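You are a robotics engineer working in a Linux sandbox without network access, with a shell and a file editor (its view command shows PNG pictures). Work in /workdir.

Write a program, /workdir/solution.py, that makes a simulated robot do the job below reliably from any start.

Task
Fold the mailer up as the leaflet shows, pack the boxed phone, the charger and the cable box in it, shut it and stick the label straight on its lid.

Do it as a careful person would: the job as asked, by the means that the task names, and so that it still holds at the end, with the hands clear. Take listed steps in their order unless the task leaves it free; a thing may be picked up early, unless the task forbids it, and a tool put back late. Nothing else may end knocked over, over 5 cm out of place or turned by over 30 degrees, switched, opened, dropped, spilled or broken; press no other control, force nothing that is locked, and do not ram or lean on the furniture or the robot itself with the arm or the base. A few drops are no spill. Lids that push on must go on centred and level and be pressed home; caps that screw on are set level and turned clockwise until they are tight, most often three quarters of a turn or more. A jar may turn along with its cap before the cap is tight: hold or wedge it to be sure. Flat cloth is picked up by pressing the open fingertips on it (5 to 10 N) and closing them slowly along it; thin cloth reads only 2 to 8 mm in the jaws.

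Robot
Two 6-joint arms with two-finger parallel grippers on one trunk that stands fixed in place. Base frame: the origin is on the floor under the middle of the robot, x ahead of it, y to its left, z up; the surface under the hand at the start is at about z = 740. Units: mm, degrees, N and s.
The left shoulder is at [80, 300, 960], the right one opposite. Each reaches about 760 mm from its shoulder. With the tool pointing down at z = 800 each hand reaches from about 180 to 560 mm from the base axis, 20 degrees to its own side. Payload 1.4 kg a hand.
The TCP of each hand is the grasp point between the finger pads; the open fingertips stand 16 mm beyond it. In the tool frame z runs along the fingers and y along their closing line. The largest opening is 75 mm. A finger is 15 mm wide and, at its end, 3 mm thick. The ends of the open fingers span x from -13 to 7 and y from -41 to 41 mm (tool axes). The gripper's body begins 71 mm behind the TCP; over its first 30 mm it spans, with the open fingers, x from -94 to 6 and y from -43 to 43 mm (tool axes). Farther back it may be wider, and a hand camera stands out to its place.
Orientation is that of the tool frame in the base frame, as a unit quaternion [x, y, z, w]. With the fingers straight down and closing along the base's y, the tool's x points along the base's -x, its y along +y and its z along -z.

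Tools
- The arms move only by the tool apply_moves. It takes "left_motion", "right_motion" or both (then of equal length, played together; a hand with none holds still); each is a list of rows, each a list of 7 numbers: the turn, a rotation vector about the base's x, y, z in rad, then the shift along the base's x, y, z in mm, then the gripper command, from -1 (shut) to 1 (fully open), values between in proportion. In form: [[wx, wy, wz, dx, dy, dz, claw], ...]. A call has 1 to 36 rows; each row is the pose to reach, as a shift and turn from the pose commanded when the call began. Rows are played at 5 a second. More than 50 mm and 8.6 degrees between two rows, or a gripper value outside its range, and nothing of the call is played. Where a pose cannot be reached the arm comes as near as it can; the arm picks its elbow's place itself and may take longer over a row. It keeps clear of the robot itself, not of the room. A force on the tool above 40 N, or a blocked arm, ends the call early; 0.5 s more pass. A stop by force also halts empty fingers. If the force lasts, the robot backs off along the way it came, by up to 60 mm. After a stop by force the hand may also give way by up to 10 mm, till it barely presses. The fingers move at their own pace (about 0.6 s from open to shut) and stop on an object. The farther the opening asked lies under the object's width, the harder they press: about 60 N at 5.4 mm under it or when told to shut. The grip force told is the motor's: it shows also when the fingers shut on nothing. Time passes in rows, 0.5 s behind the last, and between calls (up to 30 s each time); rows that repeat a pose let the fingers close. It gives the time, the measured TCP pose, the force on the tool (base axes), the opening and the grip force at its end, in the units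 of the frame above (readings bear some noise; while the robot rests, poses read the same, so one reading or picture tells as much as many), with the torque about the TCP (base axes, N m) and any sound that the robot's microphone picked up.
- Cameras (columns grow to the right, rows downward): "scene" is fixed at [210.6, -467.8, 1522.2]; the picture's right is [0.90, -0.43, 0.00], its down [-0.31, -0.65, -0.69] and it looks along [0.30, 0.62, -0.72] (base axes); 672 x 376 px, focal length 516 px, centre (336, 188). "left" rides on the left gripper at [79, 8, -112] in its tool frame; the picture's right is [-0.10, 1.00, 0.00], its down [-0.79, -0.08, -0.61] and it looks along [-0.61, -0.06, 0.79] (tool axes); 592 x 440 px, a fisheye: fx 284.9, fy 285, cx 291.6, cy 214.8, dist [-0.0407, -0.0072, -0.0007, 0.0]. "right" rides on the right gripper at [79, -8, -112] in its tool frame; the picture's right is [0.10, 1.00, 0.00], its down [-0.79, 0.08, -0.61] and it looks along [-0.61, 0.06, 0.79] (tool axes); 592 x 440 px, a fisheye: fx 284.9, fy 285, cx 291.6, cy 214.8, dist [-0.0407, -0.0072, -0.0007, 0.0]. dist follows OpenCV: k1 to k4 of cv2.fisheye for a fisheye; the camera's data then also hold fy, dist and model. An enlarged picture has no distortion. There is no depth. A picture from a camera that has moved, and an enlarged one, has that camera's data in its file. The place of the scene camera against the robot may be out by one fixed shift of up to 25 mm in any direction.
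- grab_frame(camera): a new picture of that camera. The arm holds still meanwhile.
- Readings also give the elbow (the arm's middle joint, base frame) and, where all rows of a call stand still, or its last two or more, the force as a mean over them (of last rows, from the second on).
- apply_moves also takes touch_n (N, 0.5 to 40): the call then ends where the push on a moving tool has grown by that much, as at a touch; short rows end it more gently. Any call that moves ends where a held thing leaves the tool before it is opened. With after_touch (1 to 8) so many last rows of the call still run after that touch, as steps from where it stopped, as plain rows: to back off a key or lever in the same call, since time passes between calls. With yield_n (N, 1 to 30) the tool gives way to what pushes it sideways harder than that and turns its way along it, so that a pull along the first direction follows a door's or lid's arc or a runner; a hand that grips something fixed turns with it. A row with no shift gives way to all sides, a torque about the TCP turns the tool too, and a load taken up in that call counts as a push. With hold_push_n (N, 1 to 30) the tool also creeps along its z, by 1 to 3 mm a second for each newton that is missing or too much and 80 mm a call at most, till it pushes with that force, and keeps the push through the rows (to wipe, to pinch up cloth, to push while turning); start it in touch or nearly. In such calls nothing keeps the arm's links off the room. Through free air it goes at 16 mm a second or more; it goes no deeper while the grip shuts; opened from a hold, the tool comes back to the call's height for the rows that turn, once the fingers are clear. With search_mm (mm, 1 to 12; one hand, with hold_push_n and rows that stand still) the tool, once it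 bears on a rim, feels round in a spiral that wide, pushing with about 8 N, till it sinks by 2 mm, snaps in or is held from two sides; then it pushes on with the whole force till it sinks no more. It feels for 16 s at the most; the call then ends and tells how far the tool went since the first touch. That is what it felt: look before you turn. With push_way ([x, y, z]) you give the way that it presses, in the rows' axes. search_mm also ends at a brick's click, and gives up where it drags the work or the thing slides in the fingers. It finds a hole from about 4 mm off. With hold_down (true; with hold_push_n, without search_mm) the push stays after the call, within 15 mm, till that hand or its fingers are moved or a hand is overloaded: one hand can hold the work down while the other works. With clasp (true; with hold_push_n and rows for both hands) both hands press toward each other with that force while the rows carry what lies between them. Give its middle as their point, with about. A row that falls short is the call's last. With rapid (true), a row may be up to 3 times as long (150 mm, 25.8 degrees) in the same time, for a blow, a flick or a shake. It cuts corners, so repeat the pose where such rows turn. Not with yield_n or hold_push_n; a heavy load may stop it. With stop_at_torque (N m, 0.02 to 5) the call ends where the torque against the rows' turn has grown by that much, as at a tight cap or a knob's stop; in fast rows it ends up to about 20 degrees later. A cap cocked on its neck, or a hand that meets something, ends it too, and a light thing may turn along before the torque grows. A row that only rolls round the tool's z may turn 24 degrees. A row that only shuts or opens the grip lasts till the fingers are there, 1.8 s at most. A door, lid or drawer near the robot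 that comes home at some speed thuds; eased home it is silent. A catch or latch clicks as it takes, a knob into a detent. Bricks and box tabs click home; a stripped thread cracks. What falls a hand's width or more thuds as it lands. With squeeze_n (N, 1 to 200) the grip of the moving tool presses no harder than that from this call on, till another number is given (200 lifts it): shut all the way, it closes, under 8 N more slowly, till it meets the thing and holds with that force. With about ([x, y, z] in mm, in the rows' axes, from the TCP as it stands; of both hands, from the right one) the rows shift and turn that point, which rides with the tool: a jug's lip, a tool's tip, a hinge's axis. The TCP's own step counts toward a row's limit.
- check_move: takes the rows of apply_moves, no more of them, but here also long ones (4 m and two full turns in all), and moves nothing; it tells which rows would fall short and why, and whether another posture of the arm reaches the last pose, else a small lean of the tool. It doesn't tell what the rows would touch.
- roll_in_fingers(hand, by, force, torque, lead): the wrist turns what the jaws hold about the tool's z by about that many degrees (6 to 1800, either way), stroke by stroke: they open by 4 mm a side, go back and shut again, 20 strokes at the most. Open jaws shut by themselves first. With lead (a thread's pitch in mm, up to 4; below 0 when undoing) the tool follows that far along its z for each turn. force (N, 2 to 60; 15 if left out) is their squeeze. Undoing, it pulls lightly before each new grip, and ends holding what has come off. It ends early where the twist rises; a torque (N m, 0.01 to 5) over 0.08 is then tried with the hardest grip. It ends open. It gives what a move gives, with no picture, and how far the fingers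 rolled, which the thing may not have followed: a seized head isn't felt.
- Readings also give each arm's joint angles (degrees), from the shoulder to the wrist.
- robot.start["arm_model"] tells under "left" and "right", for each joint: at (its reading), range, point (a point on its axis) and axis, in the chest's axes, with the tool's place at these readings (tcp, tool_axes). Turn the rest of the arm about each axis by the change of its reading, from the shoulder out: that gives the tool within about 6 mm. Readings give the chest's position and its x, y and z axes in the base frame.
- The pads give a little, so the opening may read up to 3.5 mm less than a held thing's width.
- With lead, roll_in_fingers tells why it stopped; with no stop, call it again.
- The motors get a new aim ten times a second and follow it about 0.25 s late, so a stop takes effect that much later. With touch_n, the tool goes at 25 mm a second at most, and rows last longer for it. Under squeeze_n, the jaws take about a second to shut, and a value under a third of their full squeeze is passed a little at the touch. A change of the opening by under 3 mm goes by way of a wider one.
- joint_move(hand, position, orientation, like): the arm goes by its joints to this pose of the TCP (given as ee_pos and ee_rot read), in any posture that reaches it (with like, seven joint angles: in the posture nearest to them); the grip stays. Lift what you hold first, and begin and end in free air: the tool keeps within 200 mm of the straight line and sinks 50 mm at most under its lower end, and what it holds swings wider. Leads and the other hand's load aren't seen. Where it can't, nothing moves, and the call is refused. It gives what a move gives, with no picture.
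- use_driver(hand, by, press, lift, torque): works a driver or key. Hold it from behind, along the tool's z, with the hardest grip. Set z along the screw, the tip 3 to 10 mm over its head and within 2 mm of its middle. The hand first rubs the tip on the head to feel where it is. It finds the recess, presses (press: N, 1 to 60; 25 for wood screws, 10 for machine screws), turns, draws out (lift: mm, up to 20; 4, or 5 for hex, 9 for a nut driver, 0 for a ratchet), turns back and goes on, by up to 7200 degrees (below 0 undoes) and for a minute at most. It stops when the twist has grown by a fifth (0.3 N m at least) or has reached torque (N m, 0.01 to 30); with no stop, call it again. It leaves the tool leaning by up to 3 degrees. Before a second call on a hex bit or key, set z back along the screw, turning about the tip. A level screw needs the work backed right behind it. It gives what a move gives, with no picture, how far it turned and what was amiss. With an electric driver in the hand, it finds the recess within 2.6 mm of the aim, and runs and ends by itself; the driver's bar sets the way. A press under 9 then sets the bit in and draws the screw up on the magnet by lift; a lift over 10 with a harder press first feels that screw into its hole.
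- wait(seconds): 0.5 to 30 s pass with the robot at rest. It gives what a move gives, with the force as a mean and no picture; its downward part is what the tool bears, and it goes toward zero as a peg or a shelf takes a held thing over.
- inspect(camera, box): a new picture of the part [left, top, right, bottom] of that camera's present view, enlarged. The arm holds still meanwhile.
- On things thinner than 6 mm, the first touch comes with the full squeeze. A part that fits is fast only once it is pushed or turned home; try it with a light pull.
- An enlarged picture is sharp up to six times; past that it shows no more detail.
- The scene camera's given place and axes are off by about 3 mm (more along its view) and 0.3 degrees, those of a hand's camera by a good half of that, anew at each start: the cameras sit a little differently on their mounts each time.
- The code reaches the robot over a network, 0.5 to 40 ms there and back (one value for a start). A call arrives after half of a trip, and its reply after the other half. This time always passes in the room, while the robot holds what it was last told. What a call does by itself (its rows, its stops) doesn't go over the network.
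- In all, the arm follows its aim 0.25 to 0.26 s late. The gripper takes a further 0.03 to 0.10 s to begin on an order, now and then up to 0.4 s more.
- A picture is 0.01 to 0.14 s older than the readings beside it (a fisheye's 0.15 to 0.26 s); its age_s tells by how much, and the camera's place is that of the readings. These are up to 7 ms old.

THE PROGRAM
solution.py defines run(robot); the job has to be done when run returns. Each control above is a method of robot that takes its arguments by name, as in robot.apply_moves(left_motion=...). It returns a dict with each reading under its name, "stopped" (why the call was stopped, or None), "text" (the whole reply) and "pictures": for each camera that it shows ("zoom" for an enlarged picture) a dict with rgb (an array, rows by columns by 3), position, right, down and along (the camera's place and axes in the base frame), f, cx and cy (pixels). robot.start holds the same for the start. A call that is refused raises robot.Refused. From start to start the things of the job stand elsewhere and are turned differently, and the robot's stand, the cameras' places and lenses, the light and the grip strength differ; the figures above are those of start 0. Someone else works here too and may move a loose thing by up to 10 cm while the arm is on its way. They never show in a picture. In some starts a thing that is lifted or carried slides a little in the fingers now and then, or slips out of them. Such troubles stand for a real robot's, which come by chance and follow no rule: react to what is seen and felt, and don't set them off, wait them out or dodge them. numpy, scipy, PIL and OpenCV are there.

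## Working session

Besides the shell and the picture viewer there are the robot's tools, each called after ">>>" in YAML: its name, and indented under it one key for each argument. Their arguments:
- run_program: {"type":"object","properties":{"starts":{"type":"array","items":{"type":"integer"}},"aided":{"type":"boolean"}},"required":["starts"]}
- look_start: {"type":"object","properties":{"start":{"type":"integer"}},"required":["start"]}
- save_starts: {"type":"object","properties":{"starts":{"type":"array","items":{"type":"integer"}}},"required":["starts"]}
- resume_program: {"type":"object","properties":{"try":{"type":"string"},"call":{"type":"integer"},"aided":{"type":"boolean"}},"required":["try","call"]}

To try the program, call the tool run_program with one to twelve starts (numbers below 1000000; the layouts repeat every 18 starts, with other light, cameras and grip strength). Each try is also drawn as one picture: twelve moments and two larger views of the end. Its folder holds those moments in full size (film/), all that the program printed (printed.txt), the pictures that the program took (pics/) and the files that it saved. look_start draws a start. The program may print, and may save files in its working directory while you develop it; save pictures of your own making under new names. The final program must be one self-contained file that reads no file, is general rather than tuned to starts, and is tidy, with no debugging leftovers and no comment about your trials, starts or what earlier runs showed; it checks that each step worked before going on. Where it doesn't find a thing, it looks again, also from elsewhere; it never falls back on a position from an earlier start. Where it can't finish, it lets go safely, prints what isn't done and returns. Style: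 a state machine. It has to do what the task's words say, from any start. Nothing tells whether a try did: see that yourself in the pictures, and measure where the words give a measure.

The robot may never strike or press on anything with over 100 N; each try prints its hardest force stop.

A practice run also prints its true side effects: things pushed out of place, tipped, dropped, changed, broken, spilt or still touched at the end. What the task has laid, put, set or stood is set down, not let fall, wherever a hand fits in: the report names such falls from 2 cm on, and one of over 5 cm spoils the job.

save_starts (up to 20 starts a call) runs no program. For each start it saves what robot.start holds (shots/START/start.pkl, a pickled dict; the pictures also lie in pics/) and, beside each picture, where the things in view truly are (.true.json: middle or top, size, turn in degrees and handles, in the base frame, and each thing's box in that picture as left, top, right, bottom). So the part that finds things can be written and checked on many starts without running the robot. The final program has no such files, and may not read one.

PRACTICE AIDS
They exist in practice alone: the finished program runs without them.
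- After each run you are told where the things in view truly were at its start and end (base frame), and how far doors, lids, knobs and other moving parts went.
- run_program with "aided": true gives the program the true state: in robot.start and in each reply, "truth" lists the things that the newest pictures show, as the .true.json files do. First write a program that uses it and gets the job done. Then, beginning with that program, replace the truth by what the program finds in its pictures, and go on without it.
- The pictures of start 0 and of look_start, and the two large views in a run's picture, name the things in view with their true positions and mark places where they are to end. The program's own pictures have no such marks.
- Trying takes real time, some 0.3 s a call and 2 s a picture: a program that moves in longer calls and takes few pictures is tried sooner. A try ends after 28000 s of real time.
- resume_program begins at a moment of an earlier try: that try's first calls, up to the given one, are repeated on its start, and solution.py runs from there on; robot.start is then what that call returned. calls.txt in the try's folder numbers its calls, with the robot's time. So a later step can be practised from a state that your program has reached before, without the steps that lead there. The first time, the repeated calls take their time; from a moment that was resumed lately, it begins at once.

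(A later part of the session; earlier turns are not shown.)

```bash
cd /workdir; ls -la . src runs; cat build.sh; cat solution.py; cat dbg.py
```

```text
.:
total 79716
drwxr-xr-x  9 agent agent     4096 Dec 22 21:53 .
drwxr-xr-x 22 root  root      4096 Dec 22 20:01 ..
drwxr-xr-x  2 agent agent     4096 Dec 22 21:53 __pycache__
-rwxr-xr-x  1 agent agent       54 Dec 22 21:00 build.sh
-rw-r--r--  1 agent agent 81483689 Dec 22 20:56 cal_fit.pkl
-rw-r--r--  1 agent agent    34566 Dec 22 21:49 core.py
-rw-r--r--  1 agent agent     3052 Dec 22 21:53 dbg.py
-rw-r--r--  1 agent agent     3347 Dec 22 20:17 dev.py
-rw-r--r--  1 agent agent     2028 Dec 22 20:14 kin.py
-rw-r--r--  1 agent agent      673 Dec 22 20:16 mont.py
drwxr-xr-x  2 agent agent     4096 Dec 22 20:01 pics
drwxr-xr-x 11 agent agent     4096 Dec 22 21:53 runs
drwxr-xr-x 20 agent agent     4096 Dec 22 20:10 shots
-rw-r--r--  1 agent agent     1859 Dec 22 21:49 solution.py
drwxr-xr-x  2 agent agent     4096 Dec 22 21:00 src
drwxr-xr-x  3 agent agent     4096 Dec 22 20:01 start0
-rw-r--r--  1 agent agent      890 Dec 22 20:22 t1.py
-rw-r--r--  1 agent agent      965 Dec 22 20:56 t2.py
-rw-r--r--  1 agent agent     2292 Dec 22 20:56 t3.py
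-rw-r--r--  1 agent agent     1381 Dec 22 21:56 t4.py
-rw-r--r--  1 agent agent     1432 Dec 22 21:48 t5.py
-rw-r--r--  1 agent agent      504 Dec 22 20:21 tl.py
drwxr-xr-x  2 agent agent     4096 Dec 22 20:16 v
-rw-r--r--  1 agent agent    13722 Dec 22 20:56 vis.py

runs:
total 44
drwxr-xr-x 11 agent agent 4096 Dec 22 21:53 .
drwxr-xr-x  9 agent agent 4096 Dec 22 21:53 ..
drwxr-xr-x  4 agent agent 4096 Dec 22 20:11 002_start0
drwxr-xr-x  4 agent agent 4096 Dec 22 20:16 003_start0
drwxr-xr-x  4 agent agent 4096 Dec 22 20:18 004_start0
drwxr-xr-x  4 agent agent 4096 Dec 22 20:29 005_start10
drwxr-xr-x  4 agent agent 4096 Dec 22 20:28 005_start15
drwxr-xr-x  4 agent agent 4096 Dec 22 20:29 005_start7
drwxr-xr-x  4 agent agent 4096 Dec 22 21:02 006_start10
drwxr-xr-x  4 agent agent 4096 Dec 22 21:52 007_start10
drwxr-xr-x  4 agent agent 4096 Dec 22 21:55 008_start10

src:
total 48
drwxr-xr-x 2 agent agent  4096 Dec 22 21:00 .
drwxr-xr-x 9 agent agent  4096 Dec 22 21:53 ..
-rw-r--r-- 1 agent agent 11513 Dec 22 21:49 a_geom.py
-rw-r--r-- 1 agent agent  3275 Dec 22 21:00 b_arm.py
-rw-r--r-- 1 agent agent 12469 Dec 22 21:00 c_world.py
-rw-r--r-- 1 agent agent  7309 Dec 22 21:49 d_rig.py
#!/bin/bash
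cd /workdir; cat src/[a-z]_*.py > core.py
import sys; sys.path.insert(0,'/workdir')
from dbg import *
def run(robot):
    rig=load_state(robot,'/workdir/runs/006_start10/s0.pkl'); w=rig.world; robot=rig.robot
    rig.scene=robot.grab_frame(camera='scene')['pictures']['scene']
    M=w.mailer; P=lambda *p: apply(M,p)
    RL=lean(-45,25,0); RR=turn([40,0,0])@DOWN
    rig.move(right=[Stop(tip_at(P(156,-80,25),RR))],left=[Stop(tip_at(P(0,-20,25),RL))])
    print(rig.settle('left'),rig.settle('right'))
    w.fit([rig.view(c) for c in HANDS]); M=w.mailer
    rig.move(speed=50,right=[Stop(tip_at(P(155,-80,4),RR))],left=[Stop(tip_at(P(0,-20,1.5),RL)),Stop(tip_at(P(0,-20,1.5),RL),0,(0,0,-10))])
    rig.move(speed=30,right=[Stop(tip_at(P(153,-80,-1),RR),0,(0,0,-2)),Stop(tip_at(P(142,-80,-1),RR),0,(0,0,-2))])
    snap(rig,'edge',('right','scene'))
    def arc(a,r): return Stop(tip_at(P(93+r*np.cos(np.radians(a)),-80,r*np.sin(np.radians(a))),RR))
    rig.move(speed=30,right=[arc(10,48),arc(20,46)]); snap(rig,'20',('right','scene'))
    rig.move(speed=50,right=[arc(35,42),arc(50,40)]); snap(rig,'50',('right',))
    rig.move(speed=50,right=[arc(70,40),arc(90,40)]); snap(rig,'90',('right','scene'))
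    rig.move(speed=50,right=[arc(70,40),arc(50,40),arc(35,70)]); snap(rig,'rel',('right','scene'))
    rig.move(speed=80,right=[arc(35,45),arc(70,40),arc(90,40),arc(110,40),arc(130,40)]); snap(rig,'130',('right',))
    rig.move(speed=80,right=[arc(110,40),arc(90,40),arc(70,40),arc(50,70)]); snap(rig,'rel',('right','scene'))
    robot.wait(seconds=10); snap(rig,'10s',('right',))
    rig.move(speed=80,right=[arc(50,45),arc(70,40),arc(90,40),arc(110,40),arc(130,40),arc(150,40),arc(165,40)]); snap(rig,'165',('right',))
    rig.move(speed=80,right=[arc(140,40),arc(110,40),arc(90,40),arc(70,40),arc(50,70)]); snap(rig,'rel',('right','scene'))
    robot.wait(seconds=10); snap(rig,'10s',('right',))
from core import *
import pickle, json, os
np.set_printoptions(precision=1,suppress=True,linewidth=170)
TN={'front wall':'front','back wall':'back','lid':'lid','tuck flap':'flap'}
for n,e in (('right','R'),('left','L')):
    TN.update({f'{n} front ear':'front ear'+e,f'{n} back ear':'back ear'+e,f'{n} lid wing':'wing'+e,f'{n} outer wall':'outer'+e,f'{n} wall top':'top'+e,f'{n} inner wall':'inner'+e})
def draw(pic,frames,scale=1):
    im=cv2.resize(pic['rgb'][...,::-1],None,fx=scale,fy=scale,interpolation=cv2.INTER_CUBIC)
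    _,Q,X,kind=visible_edges(frames,pic['position'])
    for p,k in zip(project(Q,pic),kind):
        if np.abs(p).max()<2000: cv2.circle(im,(int((p[0]+.5)*scale*4-2),int((p[1]+.5)*scale*4-2)),3,[(0,0,255),(0,255,0),(255,0,0)][k],-1,cv2.LINE_AA,2)
    return im
class Spy:
    """wraps robot: keeps the newest truth, counts calls"""
    def __init__(s,robot,n=0): s.r=robot; s.start=robot.start; s.Refused=robot.Refused; s.truth={}; s.fresh={}; s.n=n; s.note(robot.start); s.last=robot.start
    def note(s,r):
        t=r.get('truth')
        if t is None: return
        if isinstance(t,dict): t=t['things']
        s.fresh={x['name']:x for x in t}; s.truth.update(s.fresh)
    def __getattr__(s,k):
        f=getattr(s.r,k)
        def g(**kw):
            r=f(**kw); s.n+=1; s.note(r)
            if 'clock' in r: s.last=r
            if r.get('stopped'): print('STOPPED',s.n,r['stopped'])
            ex=[l for l in r['text'].splitlines() if not l.startswith(('left','right','chest','clock','taken')) and 'times; it has' not in l]
            if ex: print('TEXT',s.n,ex)
            return r
        return g
    def angles(s,fresh=True): return {TN[n[7:]]:round(t['now']) for n,t in (s.fresh if fresh else s.truth).items() if n[7:] in TN}
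    def mailer(s):
        m=s.truth['mailer']; return m['centre'],m['yaw'],m['tilt']
def tip(rig,h): return apply(inverse(rig.world.mailer),apply(rig.world.tool(h),TIP))
def save_state(rig,name):
    r=rig.robot; rig.robot=None; pickle.dump((rig,r.n,r.truth),open(name,'wb')); rig.robot=r; print('saved',name,'call',r.n)
def load_state(robot,name):
    rig,n,t=pickle.load(open(name,'rb')); rig.robot=Spy(robot,n); rig.robot.truth={**t,**rig.robot.truth}; return rig
def lean(az,tilt,roll=0): return yaw_turn(az)@turn([0,-tilt,0])@yaw_turn(roll)@DOWN
def snap(rig,tag,cams=('scene',),zoom=None):
    r=rig.robot; A={}
    for c in cams:
        if c=='scene':
            sc=rig.scene; c0=project(apply(rig.world.mailer,[0,30,50] if zoom is None else zoom[:3]),sc)[0]; k=sc['f']/np.linalg.norm(sc['position']-rig.world.mailer[:3,3])*(250 if zoom is None else zoom[3])
            c0=np.clip(c0,[k,k*.56],[672-k,376-k*.56])
            p=r.inspect(camera='scene',box=[int(x) for x in (c0[0]-k,c0[1]-k*.56,c0[0]+k,c0[1]+k*.56)])['pictures']['zoom']
        else: p=r.grab_frame(camera=c)['pictures'][c]
        A.update(r.angles())
    print(tag,r.n,{k:v for k,v in A.items() if v},r.mailer(),'L',tip(rig,'left'),rig.arms['left'].force,'R',tip(rig,'right'),rig.arms['right'].force)
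```

```bash
cd /workdir; cat src/a_geom.py src/b_arm.py
```

```text
import itertools

import cv2
import numpy as np
from scipy.optimize import nnls
from scipy.spatial.transform import Rotation

HANDS = ("left", "right")
OTHER = {"left": "right", "right": "left"}
SIDE = {"left": 1, "right": -1}
UP = np.array([0.0, 0.0, 1.0])
DOWN = np.diag([-1.0, 1.0, -1.0])


# ---------------------------------------------------------------- geometry

def vec(*values):
    return np.array(values, float)


def unit(v):
    v = np.asarray(v, float)
    return v / (np.linalg.norm(v) + 1e-12)


def cross(a, b):
    return np.stack([a[..., 1] * b[..., 2] - a[..., 2] * b[..., 1],
                     a[..., 2] * b[..., 0] - a[..., 0] * b[..., 2],
                     a[..., 0] * b[..., 1] - a[..., 1] * b[..., 0]], -1)


def turn(v):
    """Rotation matrix of a rotation vector in degrees."""
    return cv2.Rodrigues(np.radians(np.asarray(v, float)))[0]


def turn_of(R):
    """Rotation vector, in degrees, of a rotation matrix."""
    return np.degrees(Rotation.from_matrix(R).as_rotvec())


def yaw_turn(angle):
    return turn([0, 0, angle])


def wrap(angle, period=360.0):
    return (angle + period / 2) % period - period / 2


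def polar(angle):
    return vec(np.cos(np.radians(angle)), np.sin(np.radians(angle)), 0)


def heading(v):
    return np.degrees(np.arctan2(v[1], v[0]))


def pose(p, R=None):
    T = np.eye(4)
    T[:3, 3] = p
    if R is not None:
        T[:3, :3] = R
    return T


def inverse(T):
    return pose(-T[:3, :3].T @ T[:3, 3], T[:3, :3].T)


def apply(T, P):
    return np.asarray(P, float) @ T[:3, :3].T + T[:3, 3]


def twist(x, centre):
    """Turn x[:3] (degrees) about centre, then shift x[3:]."""
    R = turn(x[:3])
    return pose(centre - R @ centre + x[3:6], R)


def blend(A, B, f):
    return pose(A[:3, 3] + (B[:3, 3] - A[:3, 3]) * f, turn(turn_of(B[:3, :3] @ A[:3, :3].T) * f) @ A[:3, :3])


def gap(A, B):
    """Distance and angle between two poses."""
    cosine = (np.sum(A[:3, :3] * B[:3, :3]) - 1) / 2
    return np.linalg.norm(A[:3, 3] - B[:3, 3]), np.degrees(np.arccos(np.clip(cosine, -1, 1)))


def axes(z, y):
    """Tool orientation with the fingers along z, closing as nearly along y as can be."""
    z = unit(z)
    y = unit(np.asarray(y, float) - z * (z @ y))
    return np.column_stack([cross(y, z), y, z])


def inside(poly, Q):
    a, b = poly[None], np.roll(poly, -1, 0)[None]
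    x, y = Q[:, None, 0], Q[:, None, 1]
    straddles = (a[..., 1] > y) != (b[..., 1] > y)
    left_of = x < (b[..., 0] - a[..., 0]) * (y - a[..., 1]) / (b[..., 1] - a[..., 1] + 1e-12) + a[..., 0]
    return (straddles & left_of).sum(1) % 2 == 1


def project(P, pic):
    d = np.atleast_2d(P) - pic["position"]
    x, y, z = d @ pic["right"], d @ pic["down"], d @ pic["along"]
    if "dist" in pic:
        r = np.hypot(x, y) + 1e-9
        t = np.minimum(np.arctan2(r, z), 1.7)
        scale = t * np.polyval([*pic["dist"][::-1], 1], t * t) / r
    else:
        scale = 1 / np.maximum(z, 1.0)
    return np.column_stack([pic["f"] * scale * x + pic["cx"], pic.get("fy", pic["f"]) * scale * y + pic["cy"]])


def rays(px, pic):
    px = np.atleast_2d(px).astype(float)
    x, y = (px[:, 0] - pic["cx"]) / pic["f"], (px[:, 1] - pic["cy"]) / pic.get("fy", pic["f"])
    z = np.ones_like(x)
    if "dist" in pic:
        r = t = np.hypot(x, y) + 1e-9
        for _ in range(8):
            t = np.minimum(r / np.polyval([*pic["dist"][::-1], 1], t * t), 1.7)
        x, y, z = x / r * np.sin(t), y / r * np.sin(t), np.cos(t)
    d = np.outer(x, pic["right"]) + np.outer(y, pic["down"]) + np.outer(z, pic["along"])
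    return d / np.linalg.norm(d, axis=1)[:, None]


def on_plane(px, pic, z):
    d = rays(px, pic)
    return pic["position"] + d * ((z - pic["position"][2]) / np.minimum(d[:, 2], -1e-3))[:, None]


def moved(pic, D):
    out = dict(pic, position=apply(D, pic["position"]))
    for key in ("right", "down", "along"):
        out[key] = D[:3, :3] @ pic[key]
    return out


# ---------------------------------------------------------------- the mailer's panels
# Mailer frame: u along the long side, v from the front wall toward the lid, w up; the origin is in the
# middle of the card's thickness. Hinge angles are 0 when flat and grow as a panel folds inward.

HALF_CARD = 1.5


def make_panels():
    def mirrored(half):
        return half + [(-u, v) for u, v in half[::-1]]

    def arc(centre, radius, first, last, count):
        return [tuple(centre + radius * polar(a)[:2]) for a in np.linspace(first, last, count)]

    table = {
        "base": (None, None, None, mirrored([(96.2, -57.5), (96.2, 57.5)])),
        "front": ("base", (0, -57.5), (0, -1), mirrored(arc((0, -116.3), 10.7, 90, 0, 4) + [(93, -116.3), (93, -57.5)])),
        "back": ("base", (0, 57.5), (0, 1), mirrored([(93, 57.5), (93, 116.6)])),
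        "lid": ("back", (0, 116.6), (0, 1), mirrored([(85.2, 116.6), (85.2, 228.3)])),
        "flap": ("lid", (0, 228.3), (0, 1), mirrored([(80.4, 228.3)] + arc((58.4, 258.2), 22, 0, 90, 5)))}
    ear = vec((93, 60.4), (142, 60.4), (146.3, 64.5), (146.3, 98.4), (121, 112), (93, 114))
    wing = vec((85.2, 119), (95.3, 120.6), (107.2, 127.8), (117.8, 138.4), (134.8, 165.2), (134.8, 203.7), (85.2, 220.8))
    inner = vec((162.1, 54.7), (218.8, 52), (218.8, 41), (220.9, 38.5), (220.9, 21.5), (218.8, 19))
    for end, s in (("R", 1), ("L", -1)):
        def strip(u0, v0, u1, v1):
            return [(s * u0, -v0), (s * u1, -v1), (s * u1, v1), (s * u0, v0)]
        table["front ear" + end] = ("front", (93 * s, 0), (s, 0), ear * (s, -1))
        table["back ear" + end] = ("back", (93 * s, 0), (s, 0), ear * (s, 1))
        table["wing" + end] = ("lid", (84.9 * s, 0), (s, 0), wing * (s, 1))
        table["outer" + end] = ("base", (96.2 * s, 0), (s, 0), strip(96.2, 58.5, 155.4, 58.5))
        table["top" + end] = ("outer" + end, (155.4 * s, 0), (s, 0), strip(155.4, 54.7, 162.1, 54.7))
        table["inner" + end] = ("top" + end, (162.1 * s, 0), (s, 0), np.concatenate([inner * (s, -1), inner[::-1] * (s, 1)]))
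    panels = {}
    for name, (parent, hinge, out, poly) in table.items():
        poly = np.array(poly, float)
        u, v = poly.T
        anticlockwise = (u * np.roll(v, -1) - v * np.roll(u, -1)).sum() > 0
        panels[name] = {"parent": parent, "poly": poly if anticlockwise else poly[::-1], "carries": []}
        if parent:
            panels[name].update(hinge=vec(*hinge, 0), out=vec(*out, 0), axis=cross(vec(*out, 0), UP))
    for k, name in enumerate(panels):
        while name:
            panels[name]["carries"].append(k)
            name = panels[name]["parent"]
    return panels


PANELS = make_panels()
NAMES = list(PANELS)
HINGES = NAMES[1:]
CUT, SLOT = -1, -2


def edge_samples(step=5.0):
    """Points along all cuts and creases: their panel, what lies across (a panel, CUT or SLOT), place, way out."""
    rows = []
    for k, name in enumerate(NAMES):
        poly = PANELS[name]["poly"]
        for a, b in zip(poly, np.roll(poly, -1, 0)):
            length = np.linalg.norm(b - a)
            out = vec(b[1] - a[1], a[0] - b[0]) / max(length, 1e-9)
            count = int(length / step + 0.25)
            for f in (np.arange(count) + 0.5) / max(count, 1):
                p = a + (b - a) * f
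                across = [j for j, n in enumerate(NAMES) if j != k and inside(PANELS[n]["poly"], p[None] + 0.7 * out)[0]]
                if not across or NAMES[across[0]] == PANELS[name]["parent"]:
                    rows.append((k, across[0] if across else CUT, *p, 0, *out, 0))
    for s in (1, -1):
        for v in (-39, -33, -27, -21, 21, 27, 33, 39):
            rows += [(0, SLOT, 87.3 * s, v, 0, s, 0, 0), (0, SLOT, 92 * s, v, 0, -s, 0, 0)]
    rows = np.array(rows)
    return rows[:, 0].astype(int), rows[:, 1].astype(int), rows[:, 2:5], rows[:, 5:8]


EDGE_PANEL, EDGE_ACROSS, EDGE_AT, EDGE_OUT = edge_samples()
AGAINST_ROOM, AGAINST_CARD, CREASE = 0, 1, 2


def panel_frames(T, angles):
    frames = {"base": T}
    for name in HINGES:
        panel = PANELS[name]
        R = turn(panel["axis"] * angles.get(name, 0.0))
        frames[name] = frames[panel["parent"]] @ pose(panel["hinge"] - R @ panel["hinge"], R)
    return frames


def cast(frames, eye, P):
    """For each panel, the fraction of the way from eye to P at which the ray meets it (inf: it misses)."""
    out = np.full((len(NAMES), len(P)), np.inf)
    for k, name in enumerate(NAMES):
        R, poly = frames[name][:3, :3], PANELS[name]["poly"]
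        e, d = (eye - frames[name][:3, 3]) @ R, (P - eye) @ R
        s = -e[2] / np.where(np.abs(d[:, 2]) < 1e-9, 1e-9, d[:, 2])
        Q = e[:2] + s[:, None] * d[:, :2]
        hit = (s > 0) & (Q >= poly.min(0)).all(1) & (Q <= poly.max(0)).all(1)
        if hit.any():
            hit[hit] = inside(poly, Q[hit])
        out[k, hit] = s[hit]
    return out


def visible_edges(frames, eye, panels=None):
    """Edge points seen from eye: their panel, place, way out across the line of sight, and kind."""
    pick = np.ones(len(EDGE_AT), bool) if panels is None else np.isin(EDGE_PANEL, panels)
    panel, across = EDGE_PANEL[pick], EDGE_ACROSS[pick]
    M = np.array([frames[name] for name in NAMES])
    R = M[panel, :3, :3]
    P = np.einsum("nij,nj->ni", R, EDGE_AT[pick]) + M[panel, :3, 3]
    out, normal = np.einsum("nij,nj->ni", R, EDGE_OUT[pick]), R[:, :, 2]
    distance = np.linalg.norm(eye - P, axis=1)
    sight = (eye - P) / distance[:, None]
    X = cross(cross(normal, out), sight)
    X *= (np.sign((X * out).sum(1)) / (np.linalg.norm(X, axis=1) + 1e-9))[:, None]
    normal2 = M[np.maximum(across, 0), :3, 2]
    facing, facing2, bend = (normal * sight).sum(1), (normal2 * sight).sum(1), (normal * normal2).sum(1)
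    rim = (across >= 0) & (facing * facing2 < 0)
    fold = (across >= 0) & ~rim
    mitre = np.where(facing > 0, np.maximum(1 + bend, 0.5), np.sqrt(2 + 2 * bend + 1e-6))
    lift = np.where(fold[:, None], (normal + normal2) / mitre[:, None], normal) * np.sign(facing)[:, None]
    Q = P + HALF_CARD * np.where(rim[:, None], X, lift)
    Q += X * (0.23 * (across < 0) * np.maximum((out * sight).sum(1), 0))[:, None]
    both = np.abs([facing, facing2])
    keep = (np.where(rim, both.max(0), np.where(fold, both.min(0), both[0])) > 0.12) & ~(fold & (bend > 0.8))
    panel, across, Q, X, fold, distance = (a[keep] for a in (panel, across, Q, X, fold, distance))
    count = len(Q)
    meets = cast(frames, eye, np.concatenate([Q + 2 * X, Q - X])).reshape(len(NAMES), 2, count)
    meets[panel, :, np.arange(count)] = np.inf
    meets[np.where(across >= 0, across, panel), :, np.arange(count)] = np.inf
    seen = ~((meets - 1) * distance < -4).any((0, 1))
    kind = np.where(fold, CREASE, np.where(np.isfinite(meets[:, 0]).any(0) & (across != SLOT), AGAINST_CARD, AGAINST_ROOM))
    return panel[seen], Q[seen], X[seen], kind[seen]


def gripper_hulls(opening):
    """Convex pieces of a gripper, in its tool frame."""
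    hulls = []
    for s in (1, -1):
        def section(z, x0, thick):
            return [(x, s * (opening / 2 + y), z) for x in (x0, 7) for y in (0, thick)]
        hulls += [section(16, -5, 2) + section(-9, -28, 5.5), section(-9, -28, 5.5) + section(-40, -57, 18),
                  section(-40, -57, 18) + section(-57, -94, 26) + section(-71, -94, 26)]
    hulls.append([(x, y, z) for x in (-94, 7) for y in (-46, 46) for z in (-66, -101)])
    hulls.append([(x, y, z) for x in (-75, -13) for y in (-31, 31) for z in (-101, -200)])
    return [np.array(h, float) for h in hulls]


# ---------------------------------------------------------------- the arms

JOINTS = [0, 1, 3, 4, 5, 6]
FRICTION = vec(0.35, 1.5, 1.3, 1.0, 0.7, 0.65)      # degrees by which a joint trails its command
LASH = vec(0.15, 0.07, 0.06, 0.27, 0.25, 0.33)      # degrees by which a link trails its motor
STIFFNESS = vec(80, 80, 80, 10, 10, 10)             # N m per radian
TIP = vec(1, 0, 16)                                 # middle of the shut fingers' end, tool frame


class Arm:
    """Kinematics of one arm, with its readings and the joint angles that it is commanded to."""

    def __init__(self, start, hand):
        model, chest = start["arm_model"][hand], vec(*start["chest position"])
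        self.hand = hand
        self.rest = np.array(model["at"], float)[JOINTS]
        self.low, self.high = np.array(model["range"], float)[JOINTS].T
        self.points = np.array(model["point"], float)[JOINTS] + chest
        self.axes = np.array([unit(model["axis"][j]) for j in JOINTS])
        self.tool = pose(chest + model["tcp"], Rotation.from_matrix(np.array(model["tool_axes"]).T).as_matrix())
        self.read(start)
        self.command = self.q.copy()
        self.way = np.zeros(6)
        self.grip = self.opening

    def read(self, reply):
        self.reading = pose(reply[self.hand + "_ee_pos"], Rotation.from_quat(reply[self.hand + "_ee_rot"]).as_matrix())
        self.q = np.array(reply[self.hand + "_joint angles"], float)[JOINTS]
        self.opening = reply[self.hand + "_opening"]
        self.force = vec(*reply.get(self.hand + "_mean force", reply[self.hand + "_ft_force"]))

    def chain(self, q):
        """The tool's pose, and a point on and the direction of each joint's axis."""
        R, t, points, directions = np.eye(3), np.zeros(3), np.empty((6, 3)), np.empty((6, 3))
        for j in range(6):
            points[j], directions[j] = R @ self.points[j] + t, R @ self.axes[j]
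            R = R @ turn(self.axes[j] * (q[j] - self.rest[j]))
            t = points[j] - R @ self.points[j]
        return pose(t, R) @ self.tool, points, directions

    def forward(self, q):
        return self.chain(q)[0]

    def jacobian(self, q, at):
        """Turn (degrees) and shift of the point at (mm) for a degree of each joint."""
        _, points, directions = self.chain(q)
        return np.vstack([directions.T, np.radians(cross(directions, at - points)).T])

    def solve(self, T, q):
        """Joint angles near q that give the pose T, or None."""
        q = np.array(q, float)
        for _ in range(30):
            now, points, directions = self.chain(q)
            error = np.concatenate([3 * np.degrees(cv2.Rodrigues(T[:3, :3] @ now[:3, :3].T)[0].ravel()), T[:3, 3] - now[:3, 3]])
            if error @ error < 0.003:
                return q
            J = np.vstack([3 * directions.T, np.radians(cross(directions, now[:3, 3] - points)).T])
            step = np.linalg.solve(J.T @ J + 0.01 * np.eye(6), J.T @ error)
            q = np.clip(q + step * min(1, 25 / np.abs(step).max()), self.low - 20, self.high + 20)
        return None

    def margin(self, q):
        """Degrees left to the nearest joint limit, a stretched elbow counted as one."""
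        return min((q - self.low).min(), (self.high - q).min(), q[2] - 22)
```

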